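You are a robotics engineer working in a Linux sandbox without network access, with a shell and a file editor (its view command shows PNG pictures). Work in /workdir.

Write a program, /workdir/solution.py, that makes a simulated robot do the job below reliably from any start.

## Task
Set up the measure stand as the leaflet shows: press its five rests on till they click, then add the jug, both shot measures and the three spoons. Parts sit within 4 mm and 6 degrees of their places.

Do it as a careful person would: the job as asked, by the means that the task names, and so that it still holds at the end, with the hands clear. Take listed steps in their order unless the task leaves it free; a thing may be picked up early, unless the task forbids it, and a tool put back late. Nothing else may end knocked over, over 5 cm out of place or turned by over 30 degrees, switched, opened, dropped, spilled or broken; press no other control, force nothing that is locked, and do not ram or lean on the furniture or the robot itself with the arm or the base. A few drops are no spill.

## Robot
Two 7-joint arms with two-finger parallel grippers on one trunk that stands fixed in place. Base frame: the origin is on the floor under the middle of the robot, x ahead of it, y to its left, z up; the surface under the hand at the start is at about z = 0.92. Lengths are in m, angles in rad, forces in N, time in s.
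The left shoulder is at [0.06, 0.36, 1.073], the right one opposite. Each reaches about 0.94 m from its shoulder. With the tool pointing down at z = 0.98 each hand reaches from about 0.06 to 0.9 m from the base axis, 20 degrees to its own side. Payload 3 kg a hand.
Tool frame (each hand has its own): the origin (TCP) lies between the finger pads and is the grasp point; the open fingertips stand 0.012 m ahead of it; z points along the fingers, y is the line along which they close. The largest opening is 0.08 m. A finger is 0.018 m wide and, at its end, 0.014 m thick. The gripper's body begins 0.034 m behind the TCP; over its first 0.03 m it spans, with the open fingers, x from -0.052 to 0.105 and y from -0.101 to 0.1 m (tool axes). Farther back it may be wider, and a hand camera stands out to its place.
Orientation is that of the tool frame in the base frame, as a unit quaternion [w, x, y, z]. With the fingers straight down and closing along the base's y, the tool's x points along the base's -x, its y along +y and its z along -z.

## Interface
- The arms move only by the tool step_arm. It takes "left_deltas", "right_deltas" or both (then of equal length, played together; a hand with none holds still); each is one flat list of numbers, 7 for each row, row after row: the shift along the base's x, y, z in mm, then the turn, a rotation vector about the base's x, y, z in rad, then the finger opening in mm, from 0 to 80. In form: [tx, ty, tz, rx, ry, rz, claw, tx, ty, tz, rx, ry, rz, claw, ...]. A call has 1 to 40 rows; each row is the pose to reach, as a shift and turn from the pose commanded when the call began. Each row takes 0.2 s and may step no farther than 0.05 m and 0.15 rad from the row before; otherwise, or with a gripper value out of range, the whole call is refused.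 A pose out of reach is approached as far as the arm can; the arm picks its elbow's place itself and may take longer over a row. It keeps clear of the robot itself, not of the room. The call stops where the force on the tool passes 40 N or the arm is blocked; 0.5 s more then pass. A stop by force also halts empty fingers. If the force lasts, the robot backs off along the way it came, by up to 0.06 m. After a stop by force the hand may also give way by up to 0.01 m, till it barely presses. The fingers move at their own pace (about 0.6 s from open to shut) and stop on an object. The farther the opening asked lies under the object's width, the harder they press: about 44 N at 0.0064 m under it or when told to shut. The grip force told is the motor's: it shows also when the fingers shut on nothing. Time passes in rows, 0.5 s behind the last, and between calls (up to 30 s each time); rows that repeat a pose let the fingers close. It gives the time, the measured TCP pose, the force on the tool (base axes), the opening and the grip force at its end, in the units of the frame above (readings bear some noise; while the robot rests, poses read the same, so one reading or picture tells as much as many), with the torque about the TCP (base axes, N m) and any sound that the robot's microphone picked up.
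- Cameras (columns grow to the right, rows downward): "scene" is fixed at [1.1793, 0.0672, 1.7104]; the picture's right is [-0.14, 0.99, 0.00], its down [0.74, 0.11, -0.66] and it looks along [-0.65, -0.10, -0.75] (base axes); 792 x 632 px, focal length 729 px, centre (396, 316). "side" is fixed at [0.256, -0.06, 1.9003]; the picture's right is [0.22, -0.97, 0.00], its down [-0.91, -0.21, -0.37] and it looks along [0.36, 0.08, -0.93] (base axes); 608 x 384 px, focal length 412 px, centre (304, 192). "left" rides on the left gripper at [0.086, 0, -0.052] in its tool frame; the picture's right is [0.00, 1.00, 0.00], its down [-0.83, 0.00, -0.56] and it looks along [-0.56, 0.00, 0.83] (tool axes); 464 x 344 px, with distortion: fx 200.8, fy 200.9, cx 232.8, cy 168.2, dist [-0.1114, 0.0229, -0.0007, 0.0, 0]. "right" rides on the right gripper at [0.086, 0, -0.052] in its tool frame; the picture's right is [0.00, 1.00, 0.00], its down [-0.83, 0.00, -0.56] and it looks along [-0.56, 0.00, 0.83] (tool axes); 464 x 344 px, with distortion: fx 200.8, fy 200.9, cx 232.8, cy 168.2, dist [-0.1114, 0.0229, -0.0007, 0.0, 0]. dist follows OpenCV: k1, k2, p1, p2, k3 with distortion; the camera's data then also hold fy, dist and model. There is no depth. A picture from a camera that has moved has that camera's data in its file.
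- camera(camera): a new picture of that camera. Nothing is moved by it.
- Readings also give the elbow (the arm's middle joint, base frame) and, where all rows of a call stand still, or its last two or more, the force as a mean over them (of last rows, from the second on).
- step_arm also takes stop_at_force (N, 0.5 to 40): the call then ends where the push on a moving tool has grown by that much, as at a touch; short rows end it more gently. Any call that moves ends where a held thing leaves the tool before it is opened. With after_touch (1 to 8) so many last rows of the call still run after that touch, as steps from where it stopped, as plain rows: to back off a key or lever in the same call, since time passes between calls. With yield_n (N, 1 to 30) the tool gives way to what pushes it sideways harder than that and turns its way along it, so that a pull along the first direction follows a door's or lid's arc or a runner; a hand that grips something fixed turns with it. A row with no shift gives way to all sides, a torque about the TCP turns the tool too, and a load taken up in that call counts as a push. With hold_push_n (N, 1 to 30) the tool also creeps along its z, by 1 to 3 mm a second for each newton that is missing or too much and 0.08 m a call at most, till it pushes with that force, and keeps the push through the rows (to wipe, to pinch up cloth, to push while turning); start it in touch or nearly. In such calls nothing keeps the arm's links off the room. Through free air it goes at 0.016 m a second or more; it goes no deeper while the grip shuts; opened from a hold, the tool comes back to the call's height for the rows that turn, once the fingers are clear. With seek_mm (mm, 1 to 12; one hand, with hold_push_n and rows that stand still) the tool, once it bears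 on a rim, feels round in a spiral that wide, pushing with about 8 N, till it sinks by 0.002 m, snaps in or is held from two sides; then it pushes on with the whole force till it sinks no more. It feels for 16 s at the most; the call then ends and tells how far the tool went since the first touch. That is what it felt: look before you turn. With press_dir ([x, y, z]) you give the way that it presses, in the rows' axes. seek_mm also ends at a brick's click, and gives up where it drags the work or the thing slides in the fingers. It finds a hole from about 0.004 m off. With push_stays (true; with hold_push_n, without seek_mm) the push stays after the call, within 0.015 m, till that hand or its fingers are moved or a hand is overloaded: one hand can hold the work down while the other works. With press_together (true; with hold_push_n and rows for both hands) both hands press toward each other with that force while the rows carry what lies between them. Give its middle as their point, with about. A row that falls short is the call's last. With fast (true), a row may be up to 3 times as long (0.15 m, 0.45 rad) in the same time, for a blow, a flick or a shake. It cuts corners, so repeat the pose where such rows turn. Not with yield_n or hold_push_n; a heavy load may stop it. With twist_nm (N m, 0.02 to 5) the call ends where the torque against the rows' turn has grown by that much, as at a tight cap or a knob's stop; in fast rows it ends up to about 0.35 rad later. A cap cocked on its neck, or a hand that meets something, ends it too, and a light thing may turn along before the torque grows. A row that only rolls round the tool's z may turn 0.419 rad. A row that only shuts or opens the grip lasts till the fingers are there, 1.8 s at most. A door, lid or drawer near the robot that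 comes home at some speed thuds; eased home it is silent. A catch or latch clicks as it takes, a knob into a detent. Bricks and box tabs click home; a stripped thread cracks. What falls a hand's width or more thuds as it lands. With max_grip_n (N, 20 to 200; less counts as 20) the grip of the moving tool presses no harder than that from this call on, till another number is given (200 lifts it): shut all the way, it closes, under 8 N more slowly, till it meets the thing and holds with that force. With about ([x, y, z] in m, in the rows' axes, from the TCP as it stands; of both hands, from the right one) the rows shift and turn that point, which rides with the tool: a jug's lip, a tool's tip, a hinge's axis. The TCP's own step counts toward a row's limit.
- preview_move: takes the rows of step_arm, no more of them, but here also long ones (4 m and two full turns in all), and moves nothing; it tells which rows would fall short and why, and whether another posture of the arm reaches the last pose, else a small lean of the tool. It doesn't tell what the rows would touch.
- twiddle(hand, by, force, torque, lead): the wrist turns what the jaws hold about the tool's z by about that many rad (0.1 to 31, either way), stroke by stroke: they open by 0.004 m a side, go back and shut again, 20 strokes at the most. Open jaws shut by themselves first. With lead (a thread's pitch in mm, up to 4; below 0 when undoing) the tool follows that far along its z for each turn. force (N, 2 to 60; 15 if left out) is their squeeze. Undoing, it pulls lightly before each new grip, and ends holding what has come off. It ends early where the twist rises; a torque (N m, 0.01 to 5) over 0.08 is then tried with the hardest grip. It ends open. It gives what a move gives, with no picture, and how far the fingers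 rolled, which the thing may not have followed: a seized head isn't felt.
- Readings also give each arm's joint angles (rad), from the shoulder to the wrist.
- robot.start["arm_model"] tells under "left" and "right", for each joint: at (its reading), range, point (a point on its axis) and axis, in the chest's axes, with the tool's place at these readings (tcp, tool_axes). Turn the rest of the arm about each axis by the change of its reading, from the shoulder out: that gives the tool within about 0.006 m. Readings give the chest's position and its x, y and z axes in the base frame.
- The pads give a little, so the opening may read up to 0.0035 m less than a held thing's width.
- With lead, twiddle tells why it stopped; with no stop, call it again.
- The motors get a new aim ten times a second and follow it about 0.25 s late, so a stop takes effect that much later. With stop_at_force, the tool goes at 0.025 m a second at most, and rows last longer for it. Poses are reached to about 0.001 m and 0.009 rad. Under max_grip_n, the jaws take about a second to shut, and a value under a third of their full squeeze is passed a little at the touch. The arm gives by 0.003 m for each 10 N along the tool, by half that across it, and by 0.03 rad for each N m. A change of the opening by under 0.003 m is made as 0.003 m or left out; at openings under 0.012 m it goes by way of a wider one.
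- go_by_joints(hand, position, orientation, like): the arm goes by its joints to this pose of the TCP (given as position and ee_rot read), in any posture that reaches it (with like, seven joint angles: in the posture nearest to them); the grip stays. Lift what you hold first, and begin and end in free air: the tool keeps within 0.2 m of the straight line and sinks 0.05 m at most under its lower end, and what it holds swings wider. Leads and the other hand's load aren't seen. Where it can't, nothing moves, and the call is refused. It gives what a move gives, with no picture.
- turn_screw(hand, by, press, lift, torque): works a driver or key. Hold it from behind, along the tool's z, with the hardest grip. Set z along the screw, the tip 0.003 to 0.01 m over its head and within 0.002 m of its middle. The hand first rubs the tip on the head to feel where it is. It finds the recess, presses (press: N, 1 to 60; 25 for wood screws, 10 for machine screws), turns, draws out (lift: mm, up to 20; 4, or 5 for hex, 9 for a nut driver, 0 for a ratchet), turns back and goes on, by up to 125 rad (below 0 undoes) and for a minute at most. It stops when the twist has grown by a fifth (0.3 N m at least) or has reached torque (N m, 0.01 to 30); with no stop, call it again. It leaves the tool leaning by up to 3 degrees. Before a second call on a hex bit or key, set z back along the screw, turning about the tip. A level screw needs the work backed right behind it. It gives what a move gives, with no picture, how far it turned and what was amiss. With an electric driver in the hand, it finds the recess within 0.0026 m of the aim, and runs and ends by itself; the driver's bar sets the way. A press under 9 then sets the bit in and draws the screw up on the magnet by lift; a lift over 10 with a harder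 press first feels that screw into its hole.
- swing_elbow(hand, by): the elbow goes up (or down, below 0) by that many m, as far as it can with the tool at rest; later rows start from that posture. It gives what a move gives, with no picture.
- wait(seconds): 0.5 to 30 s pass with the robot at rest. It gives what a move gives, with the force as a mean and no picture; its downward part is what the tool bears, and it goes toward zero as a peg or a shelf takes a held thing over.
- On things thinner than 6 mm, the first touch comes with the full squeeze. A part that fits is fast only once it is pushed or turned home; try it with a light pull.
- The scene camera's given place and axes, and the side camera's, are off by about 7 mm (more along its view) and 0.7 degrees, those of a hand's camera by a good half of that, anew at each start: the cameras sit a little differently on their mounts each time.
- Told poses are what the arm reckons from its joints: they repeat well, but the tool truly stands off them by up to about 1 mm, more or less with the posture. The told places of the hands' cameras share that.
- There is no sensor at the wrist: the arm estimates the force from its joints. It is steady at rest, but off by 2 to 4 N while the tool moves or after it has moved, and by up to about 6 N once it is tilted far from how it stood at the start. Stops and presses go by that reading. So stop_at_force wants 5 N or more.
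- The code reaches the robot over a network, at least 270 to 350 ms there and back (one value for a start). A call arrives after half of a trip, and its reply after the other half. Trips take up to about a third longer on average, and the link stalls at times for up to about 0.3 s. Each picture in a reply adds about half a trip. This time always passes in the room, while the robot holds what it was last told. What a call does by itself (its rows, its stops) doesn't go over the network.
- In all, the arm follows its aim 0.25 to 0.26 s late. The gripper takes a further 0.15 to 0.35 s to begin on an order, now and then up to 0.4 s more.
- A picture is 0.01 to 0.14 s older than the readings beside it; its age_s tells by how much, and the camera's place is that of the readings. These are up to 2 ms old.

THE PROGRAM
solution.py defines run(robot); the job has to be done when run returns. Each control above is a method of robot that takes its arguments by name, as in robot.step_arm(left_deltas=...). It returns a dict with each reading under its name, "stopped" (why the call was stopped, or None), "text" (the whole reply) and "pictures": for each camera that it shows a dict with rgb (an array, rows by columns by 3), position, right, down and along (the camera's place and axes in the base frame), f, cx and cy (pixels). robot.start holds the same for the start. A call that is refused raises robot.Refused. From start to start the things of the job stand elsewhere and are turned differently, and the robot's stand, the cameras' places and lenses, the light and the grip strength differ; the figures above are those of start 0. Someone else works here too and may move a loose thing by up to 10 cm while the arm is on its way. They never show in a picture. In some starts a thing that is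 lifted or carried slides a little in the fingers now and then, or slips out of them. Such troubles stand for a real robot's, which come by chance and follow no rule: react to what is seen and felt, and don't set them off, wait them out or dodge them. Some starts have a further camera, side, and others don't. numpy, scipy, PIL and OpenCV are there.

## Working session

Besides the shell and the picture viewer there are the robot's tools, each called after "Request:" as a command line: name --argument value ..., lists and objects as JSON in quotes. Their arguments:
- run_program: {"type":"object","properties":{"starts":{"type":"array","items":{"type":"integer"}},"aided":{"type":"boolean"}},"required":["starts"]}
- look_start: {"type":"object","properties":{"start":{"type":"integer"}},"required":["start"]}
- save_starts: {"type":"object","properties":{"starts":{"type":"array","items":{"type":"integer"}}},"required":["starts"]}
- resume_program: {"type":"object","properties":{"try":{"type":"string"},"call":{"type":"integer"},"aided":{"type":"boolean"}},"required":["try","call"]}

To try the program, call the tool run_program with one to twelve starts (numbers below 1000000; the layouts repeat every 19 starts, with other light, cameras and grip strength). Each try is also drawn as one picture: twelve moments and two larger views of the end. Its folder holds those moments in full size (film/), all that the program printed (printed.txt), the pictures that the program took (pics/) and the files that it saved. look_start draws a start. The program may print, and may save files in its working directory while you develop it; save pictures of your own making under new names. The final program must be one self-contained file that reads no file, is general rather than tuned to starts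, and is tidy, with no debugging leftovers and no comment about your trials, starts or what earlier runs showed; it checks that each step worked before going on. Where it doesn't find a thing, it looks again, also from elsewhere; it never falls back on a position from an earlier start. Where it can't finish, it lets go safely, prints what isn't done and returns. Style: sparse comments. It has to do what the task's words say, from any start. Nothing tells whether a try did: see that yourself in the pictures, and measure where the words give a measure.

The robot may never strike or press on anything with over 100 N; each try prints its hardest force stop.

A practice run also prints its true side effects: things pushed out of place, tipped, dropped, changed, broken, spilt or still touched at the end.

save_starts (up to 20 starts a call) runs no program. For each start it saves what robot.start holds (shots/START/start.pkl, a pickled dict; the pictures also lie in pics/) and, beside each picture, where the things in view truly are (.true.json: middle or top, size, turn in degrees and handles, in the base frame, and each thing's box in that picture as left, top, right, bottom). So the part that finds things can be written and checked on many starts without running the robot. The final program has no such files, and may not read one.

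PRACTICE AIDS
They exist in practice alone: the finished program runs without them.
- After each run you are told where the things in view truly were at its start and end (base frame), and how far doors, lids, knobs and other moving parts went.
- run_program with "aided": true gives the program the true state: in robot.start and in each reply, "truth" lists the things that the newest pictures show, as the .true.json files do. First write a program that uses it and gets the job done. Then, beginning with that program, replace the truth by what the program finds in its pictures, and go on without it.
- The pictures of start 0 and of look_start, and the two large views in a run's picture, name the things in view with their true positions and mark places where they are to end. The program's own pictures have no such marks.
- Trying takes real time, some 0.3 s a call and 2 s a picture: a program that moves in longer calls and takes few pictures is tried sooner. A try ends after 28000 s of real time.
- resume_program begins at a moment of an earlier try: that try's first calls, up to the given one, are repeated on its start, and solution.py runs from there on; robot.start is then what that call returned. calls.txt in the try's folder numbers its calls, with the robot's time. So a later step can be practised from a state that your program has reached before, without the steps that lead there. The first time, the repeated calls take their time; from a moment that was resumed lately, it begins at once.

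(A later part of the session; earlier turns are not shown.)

```bash
cd /workdir && cat src/c_vision.py src/d_find.py
```

```text
# ---------------------------------------------------------------- pictures

FOCAL, MIDDLE, SIZE = 200.0, np.array([260.0, 182.0]), (520, 364)
TABLE = 0.92
AREA, CELL, GRID = np.array([[0.15, -0.75], [1.05, 0.85]]), 2 * MM, (450, 800)


class View:
    """A hand camera's picture, undistorted and white-balanced."""

    def __init__(self, picture, hand, tool, gap, mounts):
        self.hand, self.tool, self.gap, self.mounts = hand, tool, gap, mounts
        axes = np.c_[picture["right"], picture["down"], picture["along"]]
        self.told = shift(picture["position"])
        self.told[:3, :3] = Rotation.from_matrix(axes).as_matrix()
        lens = np.array([[picture["f"], 0, picture["cx"]],
                         [0, picture.get("fy", picture["f"]), picture["cy"]], [0, 0, 1]])
        ideal = np.array([[FOCAL, 0, MIDDLE[0]], [0, FOCAL, MIDDLE[1]], [0, 0, 1]])
        u, v = cv2.initUndistortRectifyMap(lens, np.array(picture.get("dist", [0.0] * 5), float),
                                           None, ideal, SIZE, cv2.CV_32F)
        rgb = np.ascontiguousarray(picture["rgb"], np.float32)
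        rgb = cv2.remap(rgb, u, v, cv2.INTER_CUBIC, borderMode=cv2.BORDER_REPLICATE)
        rows, columns = picture["rgb"].shape[:2]
        self.framed = (u > 2) & (u < columns - 3) & (v > 2) & (v < rows - 3)
        self.framed[[0, -1]] = self.framed[:, [0, -1]] = False
        self.framed[int(MIDDLE[1] + 0.72 * FOCAL):] = False
        self.mask_fingers()
        self.rgb = np.clip(rgb, 0, 255) / self._white(rgb)

    def mask_fingers(self):
        self.clear = self.framed & ~self.cover([apply(self.tool, s) for s in finger_solids(self.gap)], 3)
        self.cache = {}

    def _white(self, rgb):
        pixels = rgb[::3, ::3][self.clear[::3, ::3]]
        pale = pixels[pixels.min(1) >= np.percentile(pixels.min(1), 70)]
        return np.maximum(np.median(pale, 0), 30).astype(np.float32)

    @property
    def pose(self):
        return self.told @ self.mounts[self.hand]

    def project(self, points):
        seen = apply(inv(self.pose), points)
        return FOCAL * seen[..., :2] / np.maximum(seen[..., 2:], 0.005) + MIDDLE

    def cover(self, solids, grow=0):
        mask = np.zeros(SIZE[::-1], np.uint8)
        for solid in solids:
            hull = cv2.convexHull(np.clip(self.project(solid), -4000, 4000).astype(np.float32))
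            cv2.fillConvexPoly(mask, np.round(hull * 8).astype(np.int32), 1, shift=3)
        if grow:
            mask = cv2.dilate(mask, np.ones((2 * grow + 1, 2 * grow + 1), np.uint8))
        return mask > 0

    def from_above(self, image, height):
        """An image laid out on a level plane, and how much it counts there."""
        camera = inv(self.pose)
        lens = np.array([[FOCAL, 0, MIDDLE[0]], [0, FOCAL, MIDDLE[1]], [0, 0, 1]])
        plane = lens @ np.c_[camera[:3, 1] * CELL, camera[:3, 0] * CELL, apply(camera, [*AREA[0], height])]
        rays = np.dstack([*np.meshgrid(*(np.arange(n) for n in SIZE)), np.ones(SIZE[::-1])]) @ np.linalg.inv(lens).T
        weight = (ramp(-unit(rays) @ self.pose[2, :3], 0.5, 0.75) * self.clear).astype(np.float32)
        return [cv2.warpPerspective(a, plane, GRID[::-1], flags=cv2.INTER_LINEAR | cv2.WARP_INVERSE_MAP)
                for a in (image, weight)]

    def tone(self, colour):
        """How well each pixel has this colour, from 0 to 1."""
        if colour not in self.cache:
            r, g, b = cv2.GaussianBlur(self.rgb, (0, 0), 0.7).transpose(2, 0, 1)
            self.cache[colour] = COLOURS[colour](r, g, b).astype(np.float32)
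        return self.cache[colour]

    def slope(self, colour):
        """A tone's gradient; with no colour, the edges of any kind."""
        if ("slope", colour) not in self.cache:
            if colour:
                field = np.dstack(gradient(self.tone(colour), 1.2)) * 3.5
            else:
                field = edge_field(self.rgb)
            self.cache["slope", colour] = field * self.clear[..., None]
        return self.cache["slope", colour]


def gradient(image, blur):
    image = cv2.GaussianBlur(image, (0, 0), blur)
    return [cv2.Sobel(image, -1, *d, scale=0.125) for d in ((1, 0), (0, 1))]


def edge_field(rgb):
    """Edges of either sign, as vectors of twice their normal's angle."""
    gx, gy = gradient(rgb, 0.6)
    mean = np.full((1, 3), 1 / 3, np.float32)
    along, across = cv2.transform(gx * gx - gy * gy, mean), cv2.transform(2 * gx * gy, mean)
    field = np.dstack([along, across]) / (cv2.magnitude(along, across) + 0.025 ** 2)[..., None]
    return cv2.GaussianBlur(field, (0, 0), 0.7)


def ramp(value, zero, one):
    return np.clip((value - zero) / (one - zero), 0, 1)


COLOURS = {
    "dark": lambda r, g, b: 3 * (1 - r),
    "black": lambda r, g, b: ramp(g, 0.55, 0.38) * ramp((r + 0.05) / (b + 0.05), 1.33, 1.16),
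    "brass": lambda r, g, b: ramp((g - b) / (r + 0.05), 0.255, 0.34) * ramp(r - b, 0.1, 0.2),
    "glitter": lambda r, g, b: ramp(np.sqrt(np.abs(cv2.cornerMinEigenVal(np.ascontiguousarray(g), 3))), 0.004, 0.02),
    "walnut": lambda r, g, b: ramp((r + 0.02) / (g + 0.02), 1.12, 1.25) * ramp(g, 0.65, 0.5),
    "beech": lambda r, g, b: ramp((r + 0.02) / (b + 0.02), 1.3, 1.5) * ramp(g, 0.35, 0.5),
}


def pick(image, uv):
    """The pixels nearest to these places."""
    u = np.clip((uv[..., 0] + 0.5).astype(np.int32), 0, SIZE[0] - 1)
    v = np.clip((uv[..., 1] + 0.5).astype(np.int32), 0, SIZE[1] - 1)
    return image[v, u]


def sample(image, uv):
    uv = uv.astype(np.float32)
    return cv2.remap(image, uv[..., 0], uv[..., 1], cv2.INTER_LINEAR)


class Contour:
    """Where a shape's edges should be in a view: points, pixels and outward normals."""

    def __init__(self, shape, pose, view, spacing=3.0, hidden=None):
        camera = view.pose
        relative = inv(camera) @ pose
        points, tangents, signs = shape.edges(relative, spacing / FOCAL)
        seen, tangents = apply(relative, points), tangents @ relative[:3, :3].T
        depth = np.maximum(seen[:, 2:], 0.005)
        flat = seen[:, :2] / depth
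        along = unit(tangents[:, :2] - flat * tangents[:, 2:])
        normal = np.c_[along[:, 1], -along[:, 0]]
        uv = FOCAL * flat + MIDDLE
        keep = pick(view.clear, uv) & (seen[:, 2] > 0.02)
        if hidden is not None:
            keep &= ~pick(hidden, uv)
        self.uv, self.normal, self.signs, self.seen, self.points = uv, normal, signs, seen, apply(camera, seen)
        self.pull_seen = FOCAL * np.c_[normal, -(normal * flat).sum(1)] / depth
        self.pull = self.pull_seen @ camera[:3, :3].T
        self.keep(keep)

    def keep(self, which):
        for name, values in list(vars(self).items()):
            setattr(self, name, values[which])

    def search(self, view, reach, colour=None):
        """How far out along each normal the picture's edge lies (px), and how clear it is."""
        steps = np.arange(-reach - 1.5, reach + 1.6, 0.5)
        line = self.uv[:, None] + steps[:, None] * self.normal[:, None]
        side = self.normal[:, None, ::-1] * [1, -1]
        image = view.tone(colour) if colour else view.rgb
        profile = sum(sample(image, line + k * side) for k in (-1, 0, 1)) / 3
        change = profile[:, :-2] - profile[:, 2:]
        edge = change * self.signs[:, None] * 0.3 if colour else np.sqrt((change ** 2).mean(2))
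        edge = np.maximum(edge, 0) * pick(view.clear, line[:, 1:-1])
        before, peak, after = edge[:, :-2], edge[:, 1:-1], edge[:, 2:]
        strength = peak / (peak + 0.04) * (peak > before) * (peak >= after) * (peak > 0.012)
        best = np.argmax(strength * np.exp(-0.7 * (steps[2:-2] / reach) ** 2), 1)
        at = np.arange(len(best)), best
        bend = np.minimum(before[at] - 2 * peak[at] + after[at], -1e-6)
        return steps[2:-2][best] + np.clip(0.25 * (before[at] - after[at]) / bend, -0.3, 0.3), strength[at]


def spread(turns, shifts):
    return np.r_[np.broadcast_to(turns, 3) * DEG, np.broadcast_to(shifts, 3) * MM]


def fit(shape, pose, views, slack, reaches=(4, 3, 2, 2, 1.5), colour=None, calibrate=False, prior=None, hidden=None):
    """Moves a pose till the shape's edges lie on the pictures' edges.

    slack is how far it may stray from the prior; with calibrate the cameras' mounts are fitted too.
    """
    prior = pose if prior is None else prior
    hands = sorted({v.hand for v in views}) if calibrate else []
    masks = [hidden and hidden(view) for view in views]
    for reach in reaches:
        stiffness = np.r_[slack, np.tile(spread(0.5, 5), len(hands))] ** -2.0
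        strayed = np.concatenate([offset(prior, pose)] + [offset(np.eye(4), views[0].mounts[h]) for h in hands])
        normal, pull = np.diag(stiffness), -stiffness * strayed
        for view, mask in zip(views, masks):
            contour = Contour(shape, pose, view, hidden=mask)
            if len(contour.uv) < 4:
                continue
            gap, strength = contour.search(view, reach, colour)
            weight = strength ** 2 / (1 + (gap / (0.45 * reach)) ** 2) ** 2
            rows = np.zeros((len(gap), len(stiffness)))
            rows[:, :6] = np.c_[np.cross(contour.points - pose[:3, 3], contour.pull), contour.pull]
            if calibrate:
                at = 6 + 6 * hands.index(view.hand)
                rows[:, at:at + 6] = -np.c_[np.cross(contour.seen, contour.pull_seen), contour.pull_seen]
            normal += (rows.T * weight) @ rows
            pull += (rows.T * weight) @ gap
        step = np.linalg.solve(normal, pull)
        pose = nudge(pose, step[:6])
        for i, hand in enumerate(hands):
            mounts = views[0].mounts
            mounts[hand] = mounts[hand] @ nudge(np.eye(4), step[6 + 6 * i:12 + 6 * i])
    return pose


# ---------------------------------------------------------------- searching

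def peaks(score, apart, least, count):
    """The places on the table where a map is highest."""
    score, found = score.copy(), []
    while len(found) < count:
        _, top, _, (j, i) = cv2.minMaxLoc(score)
        if top < least:
            break
        found.append(np.array([*(AREA[0] + np.array([i, j]) * CELL), TABLE]))
        cv2.circle(score, (j, i), int(apart / CELL), -1, -1)
    return found


def colour_map(views, colour, height):
    layers = [view.from_above(view.tone(colour), height) for view in views]
    return sum(tone * weight for tone, weight in layers) / (sum(weight for _, weight in layers) + 0.2)


def outline_map(shape, lie, views):
    """Where a shape's rim, or else its outline from above, is found in the views."""
    if lie[2, 2] > 0.7:
        path = shape.wires[0][0]
        points, tangents = (path[1:] + path[:-1]) / 2, np.diff(path, axis=0)
    else:
        points, tangents, _ = shape.edges(inv(shift(0, 0, 1) @ DOWN) @ lie, 3 * MM)
    points, tangents = apply(lie, points), tangents @ lie[:3, :3].T
    layers = [view.from_above(view.rgb, TABLE + np.median(points[:, 2])) for view in views]
    field = sum(edge_field(rgb) * weight[..., None] for rgb, weight in layers)
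    field /= (sum(weight for _, weight in layers) + 0.3)[..., None]
    radii = np.hypot(points[:, 0], points[:, 1])
    half, best = int(radii.max() / CELL) + 2, np.zeros(GRID, np.float32)
    for yaw in np.arange(0, 2 * np.pi, 0.003 / np.clip(np.ptp(radii), 0.0001, 0.02)):
        cells = np.round(apply(turn(Z * yaw), points)[:, :2] / CELL).astype(int) + half
        doubled = np.exp(-2j * (np.arctan2(tangents[:, 1], tangents[:, 0]) + yaw)) / len(points)
        kernel = np.zeros((2 * half + 1, 2 * half + 1), complex)
        np.add.at(kernel, tuple(cells.T), doubled)
        best = np.maximum(best, cv2.filter2D(field[..., 0], -1, kernel.real) + cv2.filter2D(field[..., 1], -1, kernel.imag))
    return best


def sweep(shape, poses, views, radius, step, levels=(0,)):
    """Slides each pose over the table; gives (score, pose) at its best place, best first."""
    ticks = np.arange(-radius, radius + 1e-9, step)
    slides = np.array([(x, y, z) for x in ticks for y in ticks for z in levels if np.hypot(x, y) <= radius * 1.1])
    ranked = []
    for pose in poses:
        total, count = np.zeros(len(slides)), 0
        for view in views:
            contour = Contour(shape, pose, view, 4.0)
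            if shape.colour:
                contour.keep(contour.signs != 0)
            if len(contour.uv) < 4:
                continue
            seen = (contour.seen[None] + (slides @ view.pose[:3, :3])[:, None]).astype(np.float32)
            uv = FOCAL * seen[..., :2] / np.maximum(seen[..., 2:], 0.005) + MIDDLE.astype(np.float32)
            field, (nx, ny) = pick(view.slope(shape.colour), uv), contour.normal.T
            if shape.colour:
                value = np.clip(-(field[..., 0] * nx + field[..., 1] * ny) * contour.signs, -1, 0.8)
            else:
                value = field[..., 0] * (nx * nx - ny * ny) + field[..., 1] * 2 * nx * ny
            total += value.sum(1)
            count += len(nx)
        best = np.argmax(total)
        ranked.append((total[best] / (count + 10), shift(slides[best]) @ pose))
    return sorted(ranked, key=lambda item: -item[0])


def agreement(shape, pose, views, hidden=None):
    """The share of a shape's edges that the pictures show, less where its colour is missing."""
    found = count = 0
    for view in views:
        contour = Contour(shape, pose, view, hidden=hidden and hidden(view))
        if shape.colour:
            contour.keep(contour.signs != 0)
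        if len(contour.uv) < 4:
            continue
        gap, strength = contour.search(view, 1.5)
        value = ramp(strength, 0.25, 0.55) * np.exp(-(gap / 1.2) ** 2)
        if shape.colour == "glitter":
            value *= pick(view.tone("glitter"), contour.uv)
        if shape.colour in ("black", "brass"):
            inside = view.cover([apply(pose, s) for s in shape.solids]) & view.clear
            beside = pick(view.tone(shape.colour), contour.uv + 2.5 * contour.normal)
            value *= (1 - 0.6 * beside) * ramp(view.tone(shape.colour)[inside].sum() / (inside.sum() + 1), 0.2, 0.65)
        found, count = found + value.sum(), count + len(value)
    return found / (count + 10)


def find_slab(shape, colour, views):
    """A long board lying on the table, roughly crosswise."""
    size = np.ptp(shape.solids[0], axis=0)
    score = cv2.blur(colour_map(views, colour, TABLE + 0.01), (int(size[1] / CELL), int(size[0] / CELL)))
    outline, best = Shape(shape.solids, colour=colour), (0, None)
    for seed in peaks(score, 0.08, 0.25, 2):
        poses = [shift(seed) @ turn(Z * yaw * DEG) for yaw in range(-40, 41, 2)]
        best = max(best, sweep(outline, poses, views, 0.04, 0.004)[0], key=first)
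    if best[0] < 0.2:
        return None
    slack = spread((0.05, 0.05, 3), (8, 8, 0.2))
    pose = fit(outline, best[1], views, slack, (8, 6, 4), colour)
    pose = sweep(outline, [pose @ shift(Y * along) for along in np.arange(-0.06, 0.06, 0.003)], views, 0, 1)[0][1]
    return fit(outline, pose, views, slack, (6, 4, 3), colour)



def fit_stand(views):
    """Finds the stand in one hand's views, and with it how that hand's camera sits on its mount."""
    guesses = [pose for pose in (find_slab(STAND, "walnut", [view]) for view in views) if pose is not None]
    stand = nudge(guesses[0], np.median([offset(guesses[0], guess) for guess in guesses], 0))
    prior, slack = shift(Z * (TABLE - stand[2, 3])) @ stand, spread((0.05, 0.05, 3), (10, 10, 0.7))
    for shape, colour, reaches in ((Shape(STAND.solids), "walnut", (16, 12, 8, 6, 4)), (Shape(STAND.solids), "dark", (4, 3)),
                                   (STAND, "dark", (4, 3, 2, 2, 1.5, 1.5))):
        stand = fit(shape, stand, views, slack, reaches, colour, True, prior)
    return stand
```

```bash
cd /workdir && cat src/e_arm.py src/f_space.py src/g_parts.py
```

```text
# ---------------------------------------------------------------- arms

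def tool_pose(position, yaw=0.0, pitch=0.0, roll=0.0):
    """Fingers down; a positive pitch swings them toward the camera's side."""
    return shift(position) @ turn(Z * yaw) @ turn(X * roll) @ turn(Y * pitch) @ DOWN


class Arm:
    def __init__(self, rig, hand):
        self.rig, self.hand = rig, hand
        self.side = 1 if hand == "left" else -1
        self.opening, self.shunned = 0.08, []
        self.parking = tool_pose([0.35, 0.55 * self.side, 1.22])
        start = rig.robot.start
        self.shoulder = start["chest position"] + start["arm_model"][hand]["point"][0] @ np.array(start["chest axes"])

    def reading(self, name):
        return np.array(self.rig.reply[f"{self.hand}_{name}"], float)

    @property
    def pose(self):
        pose = shift(self.reading("position"))
        pose[:3, :3] = Rotation.from_quat(np.roll(self.reading("ee_rot"), -1)).as_matrix()
        return pose

    @property
    def gap(self):
        return float(self.reading("finger_gap"))

    def wrist(self, poses):
        """Where the forearm ends at these tool poses."""
        along = poses[..., :3, 2]
        flange = poses[..., :3, 3] - 0.207 * along
        back = self.shoulder - flange
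        return flange + 0.088 * unit(back - (back * along).sum(-1, keepdims=True) * along)

    def stretch(self, poses):
        """How far the arm is stretched at these tool poses: 0 is folded, 1 is straight."""
        return (np.linalg.norm(self.wrist(poses) - self.shoulder, axis=-1) - 0.22) / (0.719 - 0.22)

    def reaches(self, poses):
        return np.abs(self.stretch(poses) - 0.53) < 0.45

    def twist(self, poses):
        """How far the wrist is wound from the middle of its range."""
        reach = poses[..., :3, 3] - self.shoulder
        return wrap(yaw_of(poses @ DOWN) - np.arctan2(reach[..., 1], reach[..., 0]) + self.side * np.pi / 4)

    def wind(self, pose):
        """The pose's yaw, counted within the wrist's range, and its lean."""
        reach = pose[:3, 3] - self.shoulder
        yaw = np.arctan2(reach[1], reach[0]) - self.side * np.pi / 4 + self.twist(pose)
        return yaw, Rotation.from_matrix((turn(-Z * yaw) @ pose @ DOWN)[:3, :3]).as_rotvec()

    def between(self, a, b, speed=0.045, spin=0.14):
        """Poses from a to b that never wind the wrist past its ends."""
        (yaw_a, lean_a), (yaw_b, lean_b) = self.wind(a), self.wind(b)
        if abs(wrap(yaw_b - yaw_a)) < 0.3:
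            yaw_b = yaw_a + wrap(yaw_b - yaw_a)
        n = int(max(distance(a, b)[0] / speed, (abs(yaw_b - yaw_a) + np.linalg.norm(lean_b - lean_a)) / spin)) + 1
        return [shift(a[:3, 3] + k * (b - a)[:3, 3]) @ turn(Z * (yaw_a + k * (yaw_b - yaw_a)))
                @ turn(lean_a + k * (lean_b - lean_a)) @ DOWN for k in np.arange(1, n + 1) / n]

    def path(self, waypoints, speed=0.045, spin=0.14):
        path = [self.pose]
        for waypoint in waypoints:
            path += self.between(path[-1], waypoint, speed, spin)
        return path[1:]

    def rows(self, poses):
        here, rows, last = self.pose, [], np.zeros(3)
        for pose in poses:
            step = offset(here, pose)
            last = min((step[:3] + k * 2 * np.pi * unit(step[:3]) for k in (0, 1, -1)),
                       key=lambda vector: np.linalg.norm(vector - last))
            rows += [*(step[3:] / MM), *last, self.opening / MM]
        return {f"{self.hand}_deltas": [float(x) for x in rows]}

    def send(self, poses, **options):
        for i in range(0, len(poses), 20):
            reply = self.rig.call("step_arm", **self.rows(poses[i:i + 20]), **options)
            if reply["stopped"]:
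                break
        return reply

    def move(self, *waypoints, speed=0.045, **options):
        return self.send(self.path(waypoints, speed), **options)

    def can_follow(self, waypoints):
        try:
            reply = self.rig.robot.preview_move(**self.rows(self.path(waypoints, 0.2, 0.6)))
        except self.rig.robot.Refused:
            return False
        return "would fall short" not in reply["text"]

    def touch(self, target, force):
        """Goes gently toward a pose; gives how far short of it something stopped the tool."""
        self.move(target, speed=0.005, stop_at_force=force)
        return distance(self.pose, target)[0]

    def settle(self, target):
        """Takes out what the arm lags behind its aim."""
        for _ in range(3):
            gone, turned = distance(self.pose, target)
            if gone < 0.45 * MM and turned < 0.006 or gone > 0.01:
                return
            self.send([target])

    def set_fingers(self, opening, **options):
        self.opening = float(np.clip(opening, 0, 0.08))
        return self.send([self.pose] * 2, **options)


class Rig:
    """The robot, with its latest reply."""

    def __init__(self, robot):
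        self.robot, self.reply = robot, robot.start
        self.arms = {hand: Arm(self, hand) for hand in HANDS}
        self.mounts = {hand: np.eye(4) for hand in HANDS}
        self.clicked = False

    def call(self, name, **arguments):
        try:
            self.reply = getattr(self.robot, name)(**arguments)
        except self.robot.Refused as refusal:
            raise Trouble(f"{name} was refused: {refusal}")
        self.clicked |= any(word in str(self.reply.get("heard")) for word in ("snap", "click"))
        return self.reply

    def look(self, hand):
        arm = self.arms[hand]
        picture = self.robot.camera(camera=hand)["pictures"][hand]
        return View(picture, hand, arm.pose, arm.gap, self.mounts)


# ---------------------------------------------------------------- free space

LEAFLET = [box((x, 215), (-212, 212), (max((x - 78) / 0.51, 30),)) for x in range(79, 215, 2)]
# The bar's other things, in the stand's frame: bottles and shaker behind, tools and fruit at the sides.
SURROUNDINGS = [*(circle(41, 300, 224, y) for y in (273, 393, 503)), box((224, 400), (-900, 900), (300,)),
                box((184, 400), (560, 900), (300,)), box((148, 224), (-900, -212), (200,)),
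                box((-60, 150), (-900, -203), (16,)), box((-152, 0), (-900, -323), (24,)),
                box((-250, 200), (610, 900), (80,))]


def skin(solid, spacing):
    """Points all over a convex solid."""
    points = []
    for a, b, c in solid[ConvexHull(solid, qhull_options="QJ").simplices]:
        n = int(np.linalg.norm([b - a, c - b, a - c], axis=1).max() / spacing) + 1
        i, j = np.triu_indices(n + 1)
        points.append(a + (np.outer(i, b - a) + np.outer(j - i, c - a)) / n)
    points = np.vstack([solid, *points])
    thinned = np.unique(np.round(points / spacing).astype(int), axis=0, return_index=True)[1]
    return np.vstack([solid, points[thinned]])


CAMERA = apply(shift(0.086, 0, -0.052) @ turn(-Y * 34 * DEG), box((-13, 13), (-13, 13), (0, -26)))
BODY = np.vstack([skin(solid, 0.011) for solid in (
    box((-32, 32), (-102, 102), (-35, -100)), box((-52, -32), (-18, 18), (-45.5, -100)),
    CAMERA, box((32, 108), (-13, 13), (-75, -125)))]
    + [skin(lathe([(45, -100), (62, -150), (75, -270)], n=16), 0.025)])
FINGER = np.vstack([skin(solid, 0.004) for solid in finger_solids(0)[:3]])


def finger_points(gap):
    finger = FINGER + Y * gap / 2
    return np.vstack([finger, finger * [1, -1, 1]])


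FINGER_SWEEP = np.vstack([finger_points(gap) for gap in (0, 0.04, 0.08)])


class Space:
    """A height map of what stands on the table."""

    def __init__(self, anchor, solids):
        heights = np.zeros(GRID, np.float32)
        solids = [apply(anchor, solid) for solid in LEAFLET + SURROUNDINGS] + list(solids)
        for solid in sorted(solids, key=lambda s: s[:, 2].max()):
            hull = cv2.convexHull(((solid[:, :2] - AREA[0]) / CELL)[:, ::-1].astype(np.float32))
            cv2.fillConvexPoly(heights, np.round(hull * 8).astype(np.int32), float(solid[:, 2].max() - TABLE), shift=3)
        self.heights, self.grown = heights, {0: heights}

    def height(self, spot):
        return -self.room(np.array([[*spot[:2], TABLE]]), 0)

    def levels(self, spot):
        """The heights over the table at which something near this spot may rest."""
        i, j = np.clip((spot[:2] - AREA[0]) / CELL, 12, np.array(GRID) - 13).astype(int)
        near = np.minimum(self.heights[i - 12:i + 13, j - 12:j + 13], 0.022)
        return np.arange(near.min(), near.max() + 0.002, 0.004)

    def room(self, points, margin):
        """How far the lowest of these points is over what lies within the margin (in cells) of it."""
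        if margin not in self.grown:
            reach = np.arange(-margin, margin + 1)
            disc = np.hypot(*np.meshgrid(reach, reach)) <= margin + 0.3
            self.grown[margin] = cv2.dilate(self.heights, disc.astype(np.uint8))
        heights = self.grown[margin]
        i, j = (np.clip(((points[..., k] - AREA[0, k]) / CELL + 0.5).astype(np.int32), 0, heights.shape[k] - 1)
                for k in (0, 1))
        return (points[..., 2] - TABLE - heights[i, j]).min(-1)

    def room_at(self, poses, points, margin):
        poses = np.asarray(poses, np.float32)
        return self.room(points.astype(np.float32) @ poses[..., :3, :3].swapaxes(-1, -2) + poses[..., None, :3, 3], margin)

    def safe_height(self, poses, load=None):
        """The least heights of the TCP at which the hand, open or with its load, passes freely."""
        poses = np.asarray(poses)
        room = np.minimum(self.room_at(poses, BODY, 7) - 0.016,
                          self.room_at(poses, FINGER_SWEEP if load is None else load, 5) - 0.01)
        return poses[..., 2, 3] - room

    def above(self, pose, rise=0.0, load=None):
        """The first free pose straight over this one."""
        return at_height(shift(Z * rise) @ pose, self.safe_height(pose, load))

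    def route(self, arm, start, goal, load=None):
        """Poses that lead up, across and down, no higher than need be."""
        ways = []
        for corner in (goal, shift((start - goal)[:3, 3]) @ goal, shift((goal - start)[:3, 3]) @ start):
            way = [start, *arm.between(start, corner, 0.03), *arm.between(corner, goal, 0.03)]
            heights = maximum_filter1d(self.safe_height(way, load), 3)
            if load is None and distance(start, goal)[0] > 0.12:
                heights = np.maximum(heights, TABLE + 0.135)
            heights = np.minimum(np.maximum.accumulate(heights), np.maximum.accumulate(heights[::-1])[::-1])
            way = [at_height(pose, height) for pose, height in zip(way, heights)]
            ways.append((heights.max() + 0.015 * bool(ways) + (not arm.reaches(np.array(way)).all()), way))
        return min(ways, key=first)[1]


def at_height(pose, height):
    return shift(0, 0, max(height - pose[2, 3], 0)) @ pose


# ---------------------------------------------------------------- parts

class Part:
    """One thing to put on the stand.

    symmetry is how many yaws look alike (0 for round things); lies are the turns in which it can rest.
    """

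    def __init__(self, name, shape, place, symmetry, grips, lies, clicks=False):
        self.name, self.shape, self.symmetry, self.grips, self.clicks = name, shape, symmetry, grips, clicks
        self.place = shift(np.array(place) * MM)
        self.lies = [self.laid(lie, shape.pivot) for lie in lies]
        self.skin = np.vstack([skin(solid, 0.005) for solid in shape.bulk])
        self.least = 0.42 if shape.colour == "glitter" else 0.5
        self.distinctness = 2 * shape.radius + 0.2 * bool(shape.colour)
        self.pose, self.last_seen, self.seen_by, self.done = None, None, None, False

    def laid(self, orientation, point):
        """The part so turned, with this point over the origin and its lowest point at height 0."""
        point = apply(orientation, point)
        return shift(-point[0], -point[1], -apply(orientation, self.shape.corners)[:, 2].min()) @ orientation

    def yaws(self, lie):
        period = 2 * np.pi
        if tilt_of(lie) < 0.01:
            if self.symmetry == 0:
                return [0.0]
            period /= self.symmetry
        return np.linspace(0, period, int(period * self.shape.radius / 0.005) + 1, endpoint=False)

    def middle(self, pose=None):
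        return apply(self.pose if pose is None else pose, self.shape.middle)

    def solids(self, pose=None):
        return [apply(self.pose if pose is None else pose, solid) for solid in self.shape.bulk]

    def likenesses(self):
        return [turn(Z * yaw) for yaw in np.linspace(0, 2 * np.pi, self.symmetry or 24, endpoint=False)]

    def upright(self, pose):
        return pose[2, 2] > 0.75

    def astray(self, stand):
        """How far the part is from its place: (distance, angle)."""
        places = [stand @ self.place @ likeness for likeness in self.likenesses()]
        place = min(places, key=lambda pose: distance(pose, self.pose)[1])
        angle = distance(place, self.pose)[1] if self.symmetry else tilt_of(inv(place) @ self.pose)
        return np.linalg.norm(self.middle() - self.middle(place)), angle

    def refine(self, pose, views):
        """The (agreement, pose) that fitting leads to."""
        free = 15 if self.clicks else 0.12 / self.shape.radius
        pose = fit(self.shape, pose, views, spread((free, free, 10), (5, 5, 4 if self.clicks else 2)),
                   (7, 5, 4, 3, 2, 1.5, 1.5), self.shape.colour if self.shape.colour == "dark" else None)
        return agreement(self.shape, pose, views), pose

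    def shows_in(self, view, hidden):
        uv = view.project(apply(self.pose, self.skin[::7]))
        return np.linalg.norm(view.pose[:3, 3] - self.middle()) < 0.25 and pick(view.clear & ~hidden, uv).mean() > 0.8

    def still_there(self, view):
        pose = fit(self.shape, self.pose, [view], spread((0.3, 0.3, 3), (3, 3, 0.3)), (6, 4, 3, 2, 1.5))
        return agreement(self.shape, pose, [view]) > 0.3 and np.linalg.norm(self.middle(pose) - self.middle()) < 3 * MM

    def in_hand(self, view):
        """The pose of the held part, which may have slid in the fingers."""
        return self.pose

    def load(self, hold, width):
        """The held part and the fingers, as points in the tool frame."""
        return np.vstack([apply(inv(hold), self.skin), finger_points(width)])

    def polish(self, found, views):
        """Tries other leans and heights than those found."""
        lean = min(0.009 / self.shape.radius, 0.3)
        for _ in range(3):
            middle = self.middle(found[1])
            changes = [turn(axis * angle, middle) for axis in found[1][:3, :3].T for angle in (lean, -lean)]
            changes += [shift(Z * 0.004), shift(-Z * 0.003), np.eye(4)]
            other = max((self.refine(change @ found[1], views) for change in changes), key=first)
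            gain, found = other[0] - found[0], max(found, other, key=first)
            if gain < 0.02:
                break
        return found

    def around(self, spot, views, ground, radius, close=False):
        """The best (agreement, pose) near a spot, in any lie and yaw."""
        levels, starts = ground.levels(spot), []
        for lie in self.lies:
            poses = [shift(*spot[:2], TABLE + levels[0]) @ turn(Z * yaw) @ lie for yaw in self.yaws(lie)]
            starts += sweep(self.shape, poses, views, radius, max(2 * MM, radius / 8), levels - levels[0])[:1 + 2 * close]
        best = max(starts, key=first)[0]
        found = max((self.refine(pose, views) for score, pose in starts if score >= min(0.6 * best, best)), key=first)
        if self.clicks and (close or 0.3 < found[0] < 0.7):
            found = self.polish(found, views)
        return found if ground.height(self.middle(found[1])) < 0.028 else (0, found[1])

    def sightings(self, views, ground):
        """Where in the views the part may be, as (agreement, pose)."""
        if self.clicks:
            score = cv2.GaussianBlur(colour_map(views, self.shape.colour, TABLE + 0.02), (0, 0), 2.5)
            seeds, radius = peaks(score * (ground.heights < 0.028), 0.028, 0.4, 8), 0.022
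        else:
            score = np.max([outline_map(self.shape, lie, views) for lie in self.lies], 0)
            if self.shape.colour == "glitter":
                score *= cv2.GaussianBlur(colour_map(views, "glitter", TABLE + 0.01), (0, 0), 3)
            seeds, radius = peaks(score * (ground.heights < 0.015), 0.02, 0.06, 6), 0.006
        return [self.around(seed, nearest_views(views, seed), ground, radius) for seed in seeds]


def nearest_views(views, point, count=3):
    """The views that show this point best."""
    def cost(view):
        near = point + np.vstack([circle(20, 0, n=6), circle(20, 30, n=6)])
        return np.linalg.norm(view.pose[:3, 3] - point) + 1 - pick(view.clear, view.project(near)).mean()

    return sorted(views, key=cost)[:count]


class Grips:
    """A family of tool poses in a part's frame, with their costs (sizes in mm and degrees).

    Each seat is a point, the way in and the line of closing; the pads' deepest corner goes past
    the point by the bite. Only exact grips hold a part well enough to put it in its place.
    """

    def __init__(self, seats, width, opening, bites, pitches, rolls=(0,), cost=0.0, exact=True):
        self.width, self.opening, self.exact = width * MM, opening * MM, exact
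        frames = []
        for point, way_in, closing in seats:
            frames.append(shift(np.array(point) * MM))
            frames[-1][:3, :3] = np.c_[np.cross(closing, way_in), closing, way_in]
        holds, costs = [], []
        for (rank, bite), pitch, roll, flip in itertools.product(enumerate(bites), pitches, rolls, (0, np.pi)):
            tip = 12 * np.cos(pitch * DEG) + 9 * abs(np.sin(pitch * DEG))
            holds.append(turn(X * roll * DEG) @ shift(Z * (bite - tip) * MM) @ turn(Y * pitch * DEG) @ turn(Z * flip))
            costs.append(cost + 0.8 * rank + abs(roll) / 10 + abs(pitch) / 60)
        self.poses = (np.array(frames)[:, None] @ np.array(holds)).reshape(-1, 4, 4)
        self.costs = np.tile(costs, len(frames))


def both_ways(*angles):
    return sorted({sign * angle for angle in angles for sign in (1, -1)}, key=abs)


def round_grips(up, diameter, height, bites):
    """Grips from the top of a round part; up is the vertical in the part's frame."""
    lines = [turn(Z * (np.arctan2(up[1], up[0]) + a * DEG))[:3, 1] for a in range(0, 180, 15)]
    seats = [((0, 0, height), -Z, line) for line in lines]
    return [Grips(seats, diameter, diameter + spare, bites, both_ways(0, 12, 24), cost=cost)
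            for spare, cost in ((13, 0), (7, 1))]


def lying_grips(up, diameter, heights):
    """Grips across a round part that lies on its side."""
    across = turn(Z * np.arctan2(up[1], up[0]))[:3, :3]
    seats = [((0, 0, height), -across[:, 0], across[:, 1]) for height in heights]
    return [Grips(seats, diameter, diameter + spare, (6.3, 5, 3.7), both_ways(0, 10, 20, 26, 31, 36), cost=cost, exact=False)
            for spare, cost in ((12, 0), (6, 1))]


def fork_grips(up):
    return [Grips([((0, 0, 37.9), -Z, Y)], 5.8, 18, (11,), both_ways(0, 10, 20))] + lying_grips(up, 16.9, (15, 22))


def cup_grips(diameter, height, bites):
    return lambda up: round_grips(up, diameter, height, bites) + lying_grips(up, diameter, (height / 2, max(height - 8, 22)))


def measure_grips(height, bites):
    slanting = [((0, 0, height), -Z, turn(Z * a * DEG)[:3, 1]) for a in np.arange(0, 180, 7.5)]
    return lambda up: cup_grips(36.7, height, bites)(up) + [Grips(slanting, 36.7, 48, (15,), both_ways(30, 35, 42), exact=False)]


def handle_rest_grips(up):
    side = Y * np.sign(up[1] + 1e-9)
    flat = [(7 * side + (x, 0, 17), -side, Z) for x in (0, 9, -9, 18, -18)]
    boss = [(away * side + (0, 0, 33.9), -Z, -np.cross(side, Z)) for away in (9.7, 11.5)]
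    return [Grips([((0, 0, 33.9), -Z, Y)], 14, 26, (24, 18), both_ways(0, 10, 20)),
            Grips(flat, 33.9, 46, (12, 8, 5), both_ways(0, 12, 24), exact=False),
            Grips(flat, 33.9, 41, (12, 8, 5), both_ways(0, 12, 24), both_ways(0, 11), cost=1, exact=False),
            Grips(boss, 28, 33, (5.2,), (62, 67, 72), exact=False)]


def spoon_grips(radius, depth):
    seats = [((0, radius + along, depth - 0.7), -Z, X) for along in (12.5, 17, 22)]
    return lambda up: [Grips(seats, 14.6, 24, (8, 6.3, 4.6), both_ways(0, 6, 12), both_ways(0, 8, 16))]


def bar_spoon_grips(up):
    return [Grips([((0, along, 0), -Z, X)], 3.6, 18, (7, 5), both_ways(0, 8), both_ways(0, 12), abs(along) / 20)
            for along in (5, -20, 30)]


def jug_grips(up):
    """Pinches of the wall, clear of the handle and the spout."""
    wall = [turn(Z * a * DEG) @ shift(49.3, 0, 108) @ turn(Y * 6.5 * DEG) for a in (-30, 0, 30, 55, 125, 150, 180, 210)]
    return [Grips([(w[:3, 3], -w[:3, 2], w[:3, 0]) for w in wall], 2.5, 20, (24,), both_ways(0, 12))]


def make_parts():
    """The parts in the leaflet's order."""
    upright, leaning, side = np.eye(4), turn(X * 22 * DEG), turn(X * np.pi / 2)
    forks = [Part("fork rest", fork_shape(), (*peg, STAND_TOP), 2, fork_grips, clicks=True,
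                  lies=[upright] + [side @ turn(Z * roll * DEG) for roll in (0, 45, 90, 135)]) for peg in PEGS[:2]]
    return forks + [
        Part("handle rest", handle_rest_shape(), (14, -75, STAND_TOP), 2, handle_rest_grips, [upright, side], True),
        Part("small cup", cup_shape(16.4, 21), (*PEGS[5], STAND_TOP), 0, cup_grips(32.8, 21, (16, 12, 9)),
             [upright, leaning, side], True),
        Part("large cup", cup_shape(21.4, 18), (*PEGS[4], STAND_TOP), 0, cup_grips(42.8, 18, (13.5, 10.5, 8)),
             [upright, leaning, side], True),
        Part("tablespoon", spoon_shape(19.9, 21, 89.8), (*PEGS[4], 21.7), 1, spoon_grips(19.9, 21),
             [turn(-X * 12.4 * DEG)]),
        Part("teaspoon", spoon_shape(13.9, 14, 83.8), (*PEGS[5], 28.7), 1, spoon_grips(13.9, 14),
             [turn(-X * 9.1 * DEG)]),
        Part("bar spoon", bar_spoon_shape(), (-52, -1, 40.1), 1, bar_spoon_grips, [turn(X * 1.4 * DEG)]),
        Part("single measure", measure_shape(26.3), (*RINGS["single measure"][:2], STAND_TOP), 0,
             measure_grips(26.3, (15, 12)), [upright]),
        Part("double measure", measure_shape(76.3), (*RINGS["double measure"][:2], STAND_TOP), 0,
             measure_grips(76.3, (26, 18)), [upright]),
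        Part("jug", jug_shape(), (*RINGS["jug"][:2], STAND_TOP), 1, jug_grips, [upright]),
    ]
```

```bash
cd /workdir && cat src/h_plan.py src/i_bench.py
```

```text
# ---------------------------------------------------------------- planning

Transfer = collections.namedtuple("Transfer", "cost part arm hold opening width goal final")
Shove = collections.namedtuple("Shove", "cost part arm hold opening push")


class Planner:
    """Finds ways to bring a part nearer to its place, among the things in a space."""

    def __init__(self, space, stand, arms):
        self.space, self.stand, self.arms = space, stand, arms

    def hindrance(self, arm, poses, grips, steepest):
        """What speaks against each of these tool poses; infinite where it cannot be taken."""
        lean, twist = tilt_of(poses @ DOWN), np.abs(arm.twist(poses))
        cost = 2 * lean + twist / 4 + 4 * np.maximum(twist - 2.2, 0) + 12 * np.maximum(arm.stretch(poses) - 0.88, 0)
        cost[~arm.reaches(poses) | (lean > steepest * DEG) | (twist > 2.7)] = np.inf
        cost[self.space.room(arm.wrist(poses)[:, None], 25) < 0.075] = np.inf
        failures = sum((np.linalg.norm((poses - bad)[:, :3, 3], axis=1) < 0.012)
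                       & (np.linalg.norm((poses - bad)[:, :3, :3], axis=(1, 2)) < 0.3) for bad in arm.shunned)
        cost += np.where(failures < 3, 1.5 * failures, np.inf)
        fingers = np.vstack([finger_points(grips.width), finger_points(grips.opening)])
        for points, steps in ((fingers, ((2, 1.6, 1), (1, 1.4, 2), (0, 1.2, np.inf))),
                              (BODY, ((4, 5, 1), (2, 3, np.inf)))):
            doubtful = np.flatnonzero(np.isfinite(cost))
            for margin, room, penalty in steps:
                if len(doubtful):
                    doubtful = doubtful[self.space.room_at(poses[doubtful], points, margin) < room * MM]
                    cost[doubtful] += penalty
        return cost

    def picks(self, part, pose, exact=False):
        """The ways to take hold of a part, as (cost, arm, grips, hold), best first."""
        found = []
        for grips in part.grips(pose[2, :3]):
            if exact and not grips.exact:
                continue
            for arm, penalty in self.arms:
                costs = self.hindrance(arm, pose @ grips.poses, grips, 45) + grips.costs + penalty
                found += [(costs[i], arm, grips, grips.poses[i]) for i in np.flatnonzero(costs < np.inf)]
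        return sorted(found, key=first)

    def best_goals(self, part, picks, goals_for, steepest, final):
        found = []
        for cost, arm, grips, hold in picks:
            if len(found) > 5 and cost > sorted(plan.cost for plan in found)[5]:
                break
            goals, extra = goals_for(arm, hold)
            costs = cost + extra + self.hindrance(arm, goals @ hold, grips, steepest)
            found += [Transfer(costs[i], part, arm, hold, grips.opening, grips.width, goals[i], final)
                      for i in np.argsort(costs)[:1 if final else 4] if costs[i] < np.inf]
        return sorted(found, key=first)

    def finals(self, part, pose):
        """Transfers straight to the part's place."""
        goals = self.stand @ part.place @ np.array(part.likenesses())

        def goals_for(arm, hold):
            return goals, np.abs(yaw_of(goals @ hold @ DOWN)) / 2

        return self.best_goals(part, self.picks(part, pose, True), goals_for, 22 if part.clicks else 35, True)

    def free_spots(self, part, pose):
        """Roomy spots on the table near the part, which both hands reach if possible."""
        free = cv2.distanceTransform((self.space.heights == 0).astype(np.uint8), cv2.DIST_L2, 5) * CELL
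        spots = apply(self.stand, [(x, y, 0) for x in np.arange(-0.36, -0.1, 0.02) for y in np.arange(-0.3, 0.45, 0.02)])
        room = free[tuple(((spots[:, :2] - AREA[0]) / CELL).astype(int).T)] - min(part.shape.radius, 0.1)
        cost = np.linalg.norm(spots - part.middle(pose), axis=1) * 6 + np.maximum(0.09 - room, 0) * 60
        for arm, _ in self.arms:
            reach = np.linalg.norm((spots - arm.shoulder)[:, :2], axis=1)
            cost += np.maximum(reach - 0.68, 0) * 20 + np.maximum(0.4 - reach, 0) * 30
        cost[room < 0.02] = np.inf
        chosen = []
        for i in np.argsort(cost):
            if cost[i] < np.inf and len(chosen) < 3 and all(np.linalg.norm(spots[i] - s) > 0.07 for s in chosen):
                chosen.append(spots[i])
        return chosen

    def to_table(self, part, pose, up):
        """Transfers to a free spot, after which the part's direction up is vertical."""
        spots = self.free_spots(part, pose)
        if not spots:
            return []
        level = swing(pose[:3, :3] @ up, Z) @ shift(-pose[:3, 3]) @ pose
        quarter_turn = up @ pose[2, :3] < 0.7
        yaws = wrap(np.arange(24) * np.pi / 12)
        places = np.array([shift(spot) @ turn(Z * yaw) for spot in spots for yaw in yaws])
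        extra = np.concatenate([rank + np.abs(yaws) / 3 for rank in range(len(spots))])

        def goals_for(arm, hold):
            along = (level @ hold)[:3, 2]
            rest = turn(unit(np.cross(along, -Z)) * 4 * DEG * quarter_turn) @ level
            return places @ part.laid(rest, part.shape.middle), extra

        return self.best_goals(part, self.picks(part, pose), goals_for, 74, False)

    def stand_ups(self, part, pose):
        return self.to_table(part, pose, part.lies[0][2, :3])

    def moves(self, part, pose):
        """Transfers to a free spot that leave the part lying as it does."""
        if part.upright(pose):
            return self.stand_ups(part, pose)
        return self.to_table(part, pose, unit(pose[2, :3] * (Y if part.name == "handle rest" else X + Y)))

    def shoves(self, part, pose):
        """Pushes with one finger that bring the part clear of what it lies against."""
        found, points, middle = [], apply(pose, part.skin), part.middle(pose)
        points[:, 2] += max(TABLE - points[:, 2].min(), 0)
        for angle in np.arange(24) * np.pi / 12:
            way, side = turn(Z * angle)[:3, :2].T
            along = (points - middle) @ way
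            opening = np.ptp(along) + 0.008
            if opening > 0.08 or min(self.space.room(points + way * d, 0) for d in (0.006, 0.015, 0.025)) < -0.003:
                continue
            after = self.picks(part, shift(way * 0.02) @ pose)[:1]
            for (cost, *_), (arm, penalty), aside, flip in itertools.product(after, self.arms, (0, 0.006, -0.006), (1, -1)):
                centre = middle + way * (along.min() + along.max()) / 2 + side * aside
                path = np.array([tool_pose(centre + way * d, angle + flip * np.pi / 2) for d in np.arange(5) * 0.006])
                room = min(self.space.room_at(path, finger_points(opening), 1).min() - 0.002,
                           self.space.room_at(path, BODY, 3).min() - 0.004)
                start = shift(-Z * room) @ path[0]
                overlap = points[:, 2].max() - (start[2, 3] - 0.012)
                if overlap > 0.004 and arm.reaches(start) and abs(arm.twist(start)) < 2.5:
                    cost += penalty + abs(arm.twist(start)) / 4 + 50 * abs(aside) + 60 * opening - 200 * min(overlap, 0.01)
                    found.append(Shove(cost, part, arm, inv(pose) @ start, opening, way * 0.024))
        return sorted(found, key=first)

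    def plan(self, part):
        """The most direct way on, or None."""
        pose = part.pose
        onward = self.finals if part.upright(pose) else self.stand_ups
        for plan in onward(part, pose)[:8]:
            if plan.final or self.finals(part, plan.goal):
                return plan
        moves = self.moves(part, pose)[:12]
        for plan in moves:
            if onward(part, plan.goal):
                return plan
        return next(iter(moves or self.shoves(part, pose)), None)


# ---------------------------------------------------------------- looking

CLOSE_SIGHTS = np.array([(0.04, 0.045, 0.075), (0.04, -0.045, 0.075), (-0.03, 0, 0.075)])
STAND_SIGHTS = [tool_pose((-0.07, 0, 0.15), yaw) for yaw in (-1.3, 0, 1.3)] + [
    tool_pose((-0.03, 0.07, 0.11), 0, -0.35), tool_pose((-0.03, -0.05, 0.12), 0, 0, -0.3)]


class Bench:
    """What is known of the counter, and the moves and looks that keep it up to date."""

    def __init__(self, robot):
        self.rig = Rig(robot)
        self.arms = list(self.rig.arms.values())
        self.parts = make_parts()
        self.anchor = self.stand = self.board = None

    def furniture(self, stand=STAND_BULK, board=BOARD.bulk):
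        placed = ((self.stand, stand), (self.board, board))
        return [apply(pose, solid) for pose, solids in placed if pose is not None for solid in solids]

    def ground(self):
        return Space(self.anchor, self.furniture(STAND_BULK[:1], BOARD.solids))

    def space(self, *without):
        parts = [part for part in self.parts if part not in without and part.pose is not None]
        return Space(self.anchor, self.furniture() + [solid for part in parts for solid in part.solids()])

    def travel(self, arm, goal, space, opening=0.08, load=None):
        way = space.route(arm, arm.pose, goal, load)
        stopped = distance(arm.pose, way[0])[0] > 2 * MM and arm.move(way[0], speed=0.025)["stopped"]
        if not stopped:
            arm.opening = opening
            stopped = arm.move(*way[1:], way[-1], goal)["stopped"]
        if stopped or distance(arm.pose, goal)[0] > 0.01:
            raise Trouble(stopped or f"the {arm.hand} arm fell short")

    def park(self, arm):
        if distance(arm.pose, arm.parking)[0] < 0.03:
            return
        if self.anchor is None:
            arm.move(arm.parking)
        else:
            self.travel(arm, arm.parking, self.space())

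    def make_way(self, arm):
        self.park(next(other for other in self.arms if other is not arm))

    def views_from(self, arm, poses):
        self.make_way(arm)
        space, views = self.space(), []
        for pose in poses:
            try:
                self.travel(arm, space.above(pose), space)
            except Trouble as trouble:
                print(f"On the way to a viewpoint: {trouble}")
            views.append(self.rig.look(arm.hand))
        return views

    def vantage(self, arm, point, sights, lean=0.0):
        """Tool poses at these offsets from a point, leant as far as the arm's reach asks; or None."""
        space, bearing = self.space(), np.arctan2(*(point - arm.shoulder)[1::-1])
        for yaw, pitch in ((0, lean), (0, 0), (bearing, -0.2), (bearing, -0.4), (bearing, -0.6), (bearing, 0.3)):
            poses = [space.above(shift(point) @ turn(Z * yaw) @ turn(Y * pitch) @ shift(sight) @ DOWN) for sight in sights]
            if arm.reaches(np.array(poses)).all():
                return poses
        return None

    def nearest_arm(self, point):
        return min(self.arms, key=lambda arm: np.linalg.norm(point - arm.shoulder + Y * 0.05))

    def find_stand(self, arm):
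        self.make_way(arm)
        for x, y in ((0.55, 0.08 * arm.side), (0.55, -0.1 * arm.side), (0.45, 0), (0.6, 0.2 * arm.side)):
            overview = tool_pose([x, y, 1.18], 0, 0.1)
            if self.anchor is None:
                arm.move(overview)
                views = [self.rig.look(arm.hand)]
            else:
                views = self.views_from(arm, [overview])
            rough = find_slab(STAND, "walnut", views)
            if rough is None:
                continue
            settled = self.anchor is not None
            self.stand, self.anchor = rough, self.anchor if settled else rough
            poses = [rough @ shift(Y * 0.03 * arm.side) @ sight for sight in STAND_SIGHTS]
            for pose in poses:
                while arm.stretch(pose) > 0.93:
                    pose[:2, 3] += 0.01 * unit(arm.shoulder - pose[:3, 3])[:2]
            views += self.views_from(arm, poses)
            self.stand = fit_stand(views)
            if agreement(STAND, self.stand, views, self.hidden_by(self.parts)) > 0.5:
                self.anchor = self.anchor if settled else self.stand
                return
            self.rig.mounts[arm.hand] = np.eye(4)
            self.anchor = self.anchor if settled else None
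        raise Trouble("the stand is not to be seen")

    @staticmethod
    def hidden_by(parts):
        solids = [solid for part in parts if part.pose is not None for solid in part.solids()]
        return lambda view: view.cover([s for s in solids if apply(inv(view.pose), s)[:, 2].min() > 0.01], 2)

    def follow_stand(self, views):
        """Refits the stand, which slides easily; tells whether it is still there."""
        hidden = self.hidden_by(self.parts)
        stand = fit(STAND, self.stand, views, spread((0.15, 0.15, 0.7), (2, 2, 0.7)), (7, 5, 3, 2, 1.5, 1.5), "dark",
                    hidden=hidden)
        if agreement(STAND, stand, views, hidden) < 0.35:
            return False
        change, self.stand = stand @ inv(self.stand), stand
        for part in self.parts:
            if part.done:
                part.pose = change @ part.pose
        return True

    def follow_board(self, views):
        if self.board is not None:
            outline, hidden = Shape(BOARD.solids, colour="beech"), self.hidden_by(self.parts)
            board = fit(outline, self.board, views, spread((0.05, 0.05, 1), (2, 2, 0.2)), (6, 4, 3), "beech", hidden=hidden)
            if agreement(outline, board, views, hidden) > 0.35:
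                self.board = board

    def survey(self, spots):
        """Views of these spots from high up."""
        views = []
        for arm in sorted(self.arms, key=lambda arm: -distance(arm.pose, arm.parking)[0]):
            poses = [self.vantage(arm, spot, [(0.02, 0, 0.19)], 0.15) for spot in spots if self.nearest_arm(spot) is arm]
            poses, tour = [pose[0] for pose in poses if pose], [arm.pose]
            while poses:
                tour.append(poses.pop(int(np.argmin([distance(tour[-1], pose)[0] for pose in poses]))))
            if tour[1:]:
                views += self.views_from(arm, tour[1:])
        return views

    def overlaps(self, part, pose):
        """Whether a part at this pose would lie in something else."""
        return np.mean(self.space(part).room(apply(pose, part.skin)[:, None], 0) < -4 * MM) > 0.35

    def search(self, views, sure):
        """Gives missing parts the poses that fit the views best; those under sure get a close look."""
        ground, sightings = self.ground(), {}
        missing = [part for part in self.parts if part.pose is None]
        for part in missing:
            if part.name not in sightings:
                sightings[part.name] = part.sightings(views, ground)
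        ranked = [(score + part.distinctness, score, part, pose) for part in missing for score, pose in sightings[part.name]]
        for _, score, part, pose in sorted(ranked, key=first, reverse=True):
            if part.pose is None and score > 0.25 and not self.overlaps(part, pose):
                part.pose = pose
                if score < sure:
                    self.examine(part, self.nearest_arm(part.middle()), neighbours=False)

    def spots(self, rows, start=-0.29):
        return [apply(self.anchor, [x, y, 0]) for x in rows for y in np.arange(start, 0.64, 0.14)]

    def take_stock(self):
        views = self.survey(self.spots((-0.19, 0.03)))
        self.board = find_slab(BOARD, "beech", views)
        self.search(views, 0.45)

    def find_missing(self):
        """Looks round where things were last seen, then over the whole counter."""
        for part in self.parts:
            if part.pose is None and part.last_seen is not None:
                self.search(self.survey(list(part.last_seen + circle(65, 0, n=4))), 1)
                part.last_seen = None
        if any(part.pose is None for part in self.parts):
            self.search(self.survey(self.spots((-0.33, -0.17, 0), np.random.uniform(-0.5, -0.36))), 1)

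    def lose(self, part):
        part.last_seen = np.array([*part.middle()[:2], TABLE])
        part.pose, part.seen_by, part.done = None, None, False

    def examine(self, part, arm, neighbours=True):
        """Looks at a part from close by; it counts as missing if it is not there."""
        scale = np.clip(part.shape.radius / 0.045, 1, 1.6) if part.shape.radius > 0.06 else 1.1
        sights = CLOSE_SIGHTS * scale + np.array([-0.086, 0, 0.052]) * (scale - 1)
        poses = self.vantage(arm, part.middle(), sights)
        if poses is None:
            return self.lose(part)
        views = self.views_from(arm, poses)
        found = part.refine(part.pose, views)
        if found[0] < 0.75 or part.clicks:
            found = max(found, part.around(apply(part.pose, part.shape.pivot), views, self.ground(), 0.012, True), key=first)
        if found[0] < part.least:
            return self.lose(part)
        part.pose, part.seen_by = found[1], arm
        if np.abs(apply(inv(self.stand), part.middle())[:2] / (0.1, 0.2)).max() < 1:
            self.follow_stand(views)
        elif part.clicks:
            self.follow_board(views)
        if neighbours:
            self.follow_neighbours(part, views)

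    def follow_neighbours(self, part, views):
        for other in self.parts:
            if other is part or other.pose is None or other.done:
                continue
            hidden = self.hidden_by([p for p in self.parts if p is not other])
            showing = [view for view in views if other.shows_in(view, hidden(view))]
            if len(showing) > 1:
                score, pose = other.refine(other.pose, showing)
                if score > other.least and other.seen_by is None:
                    other.pose = pose
                elif score < 0.15:
                    self.lose(other)
```

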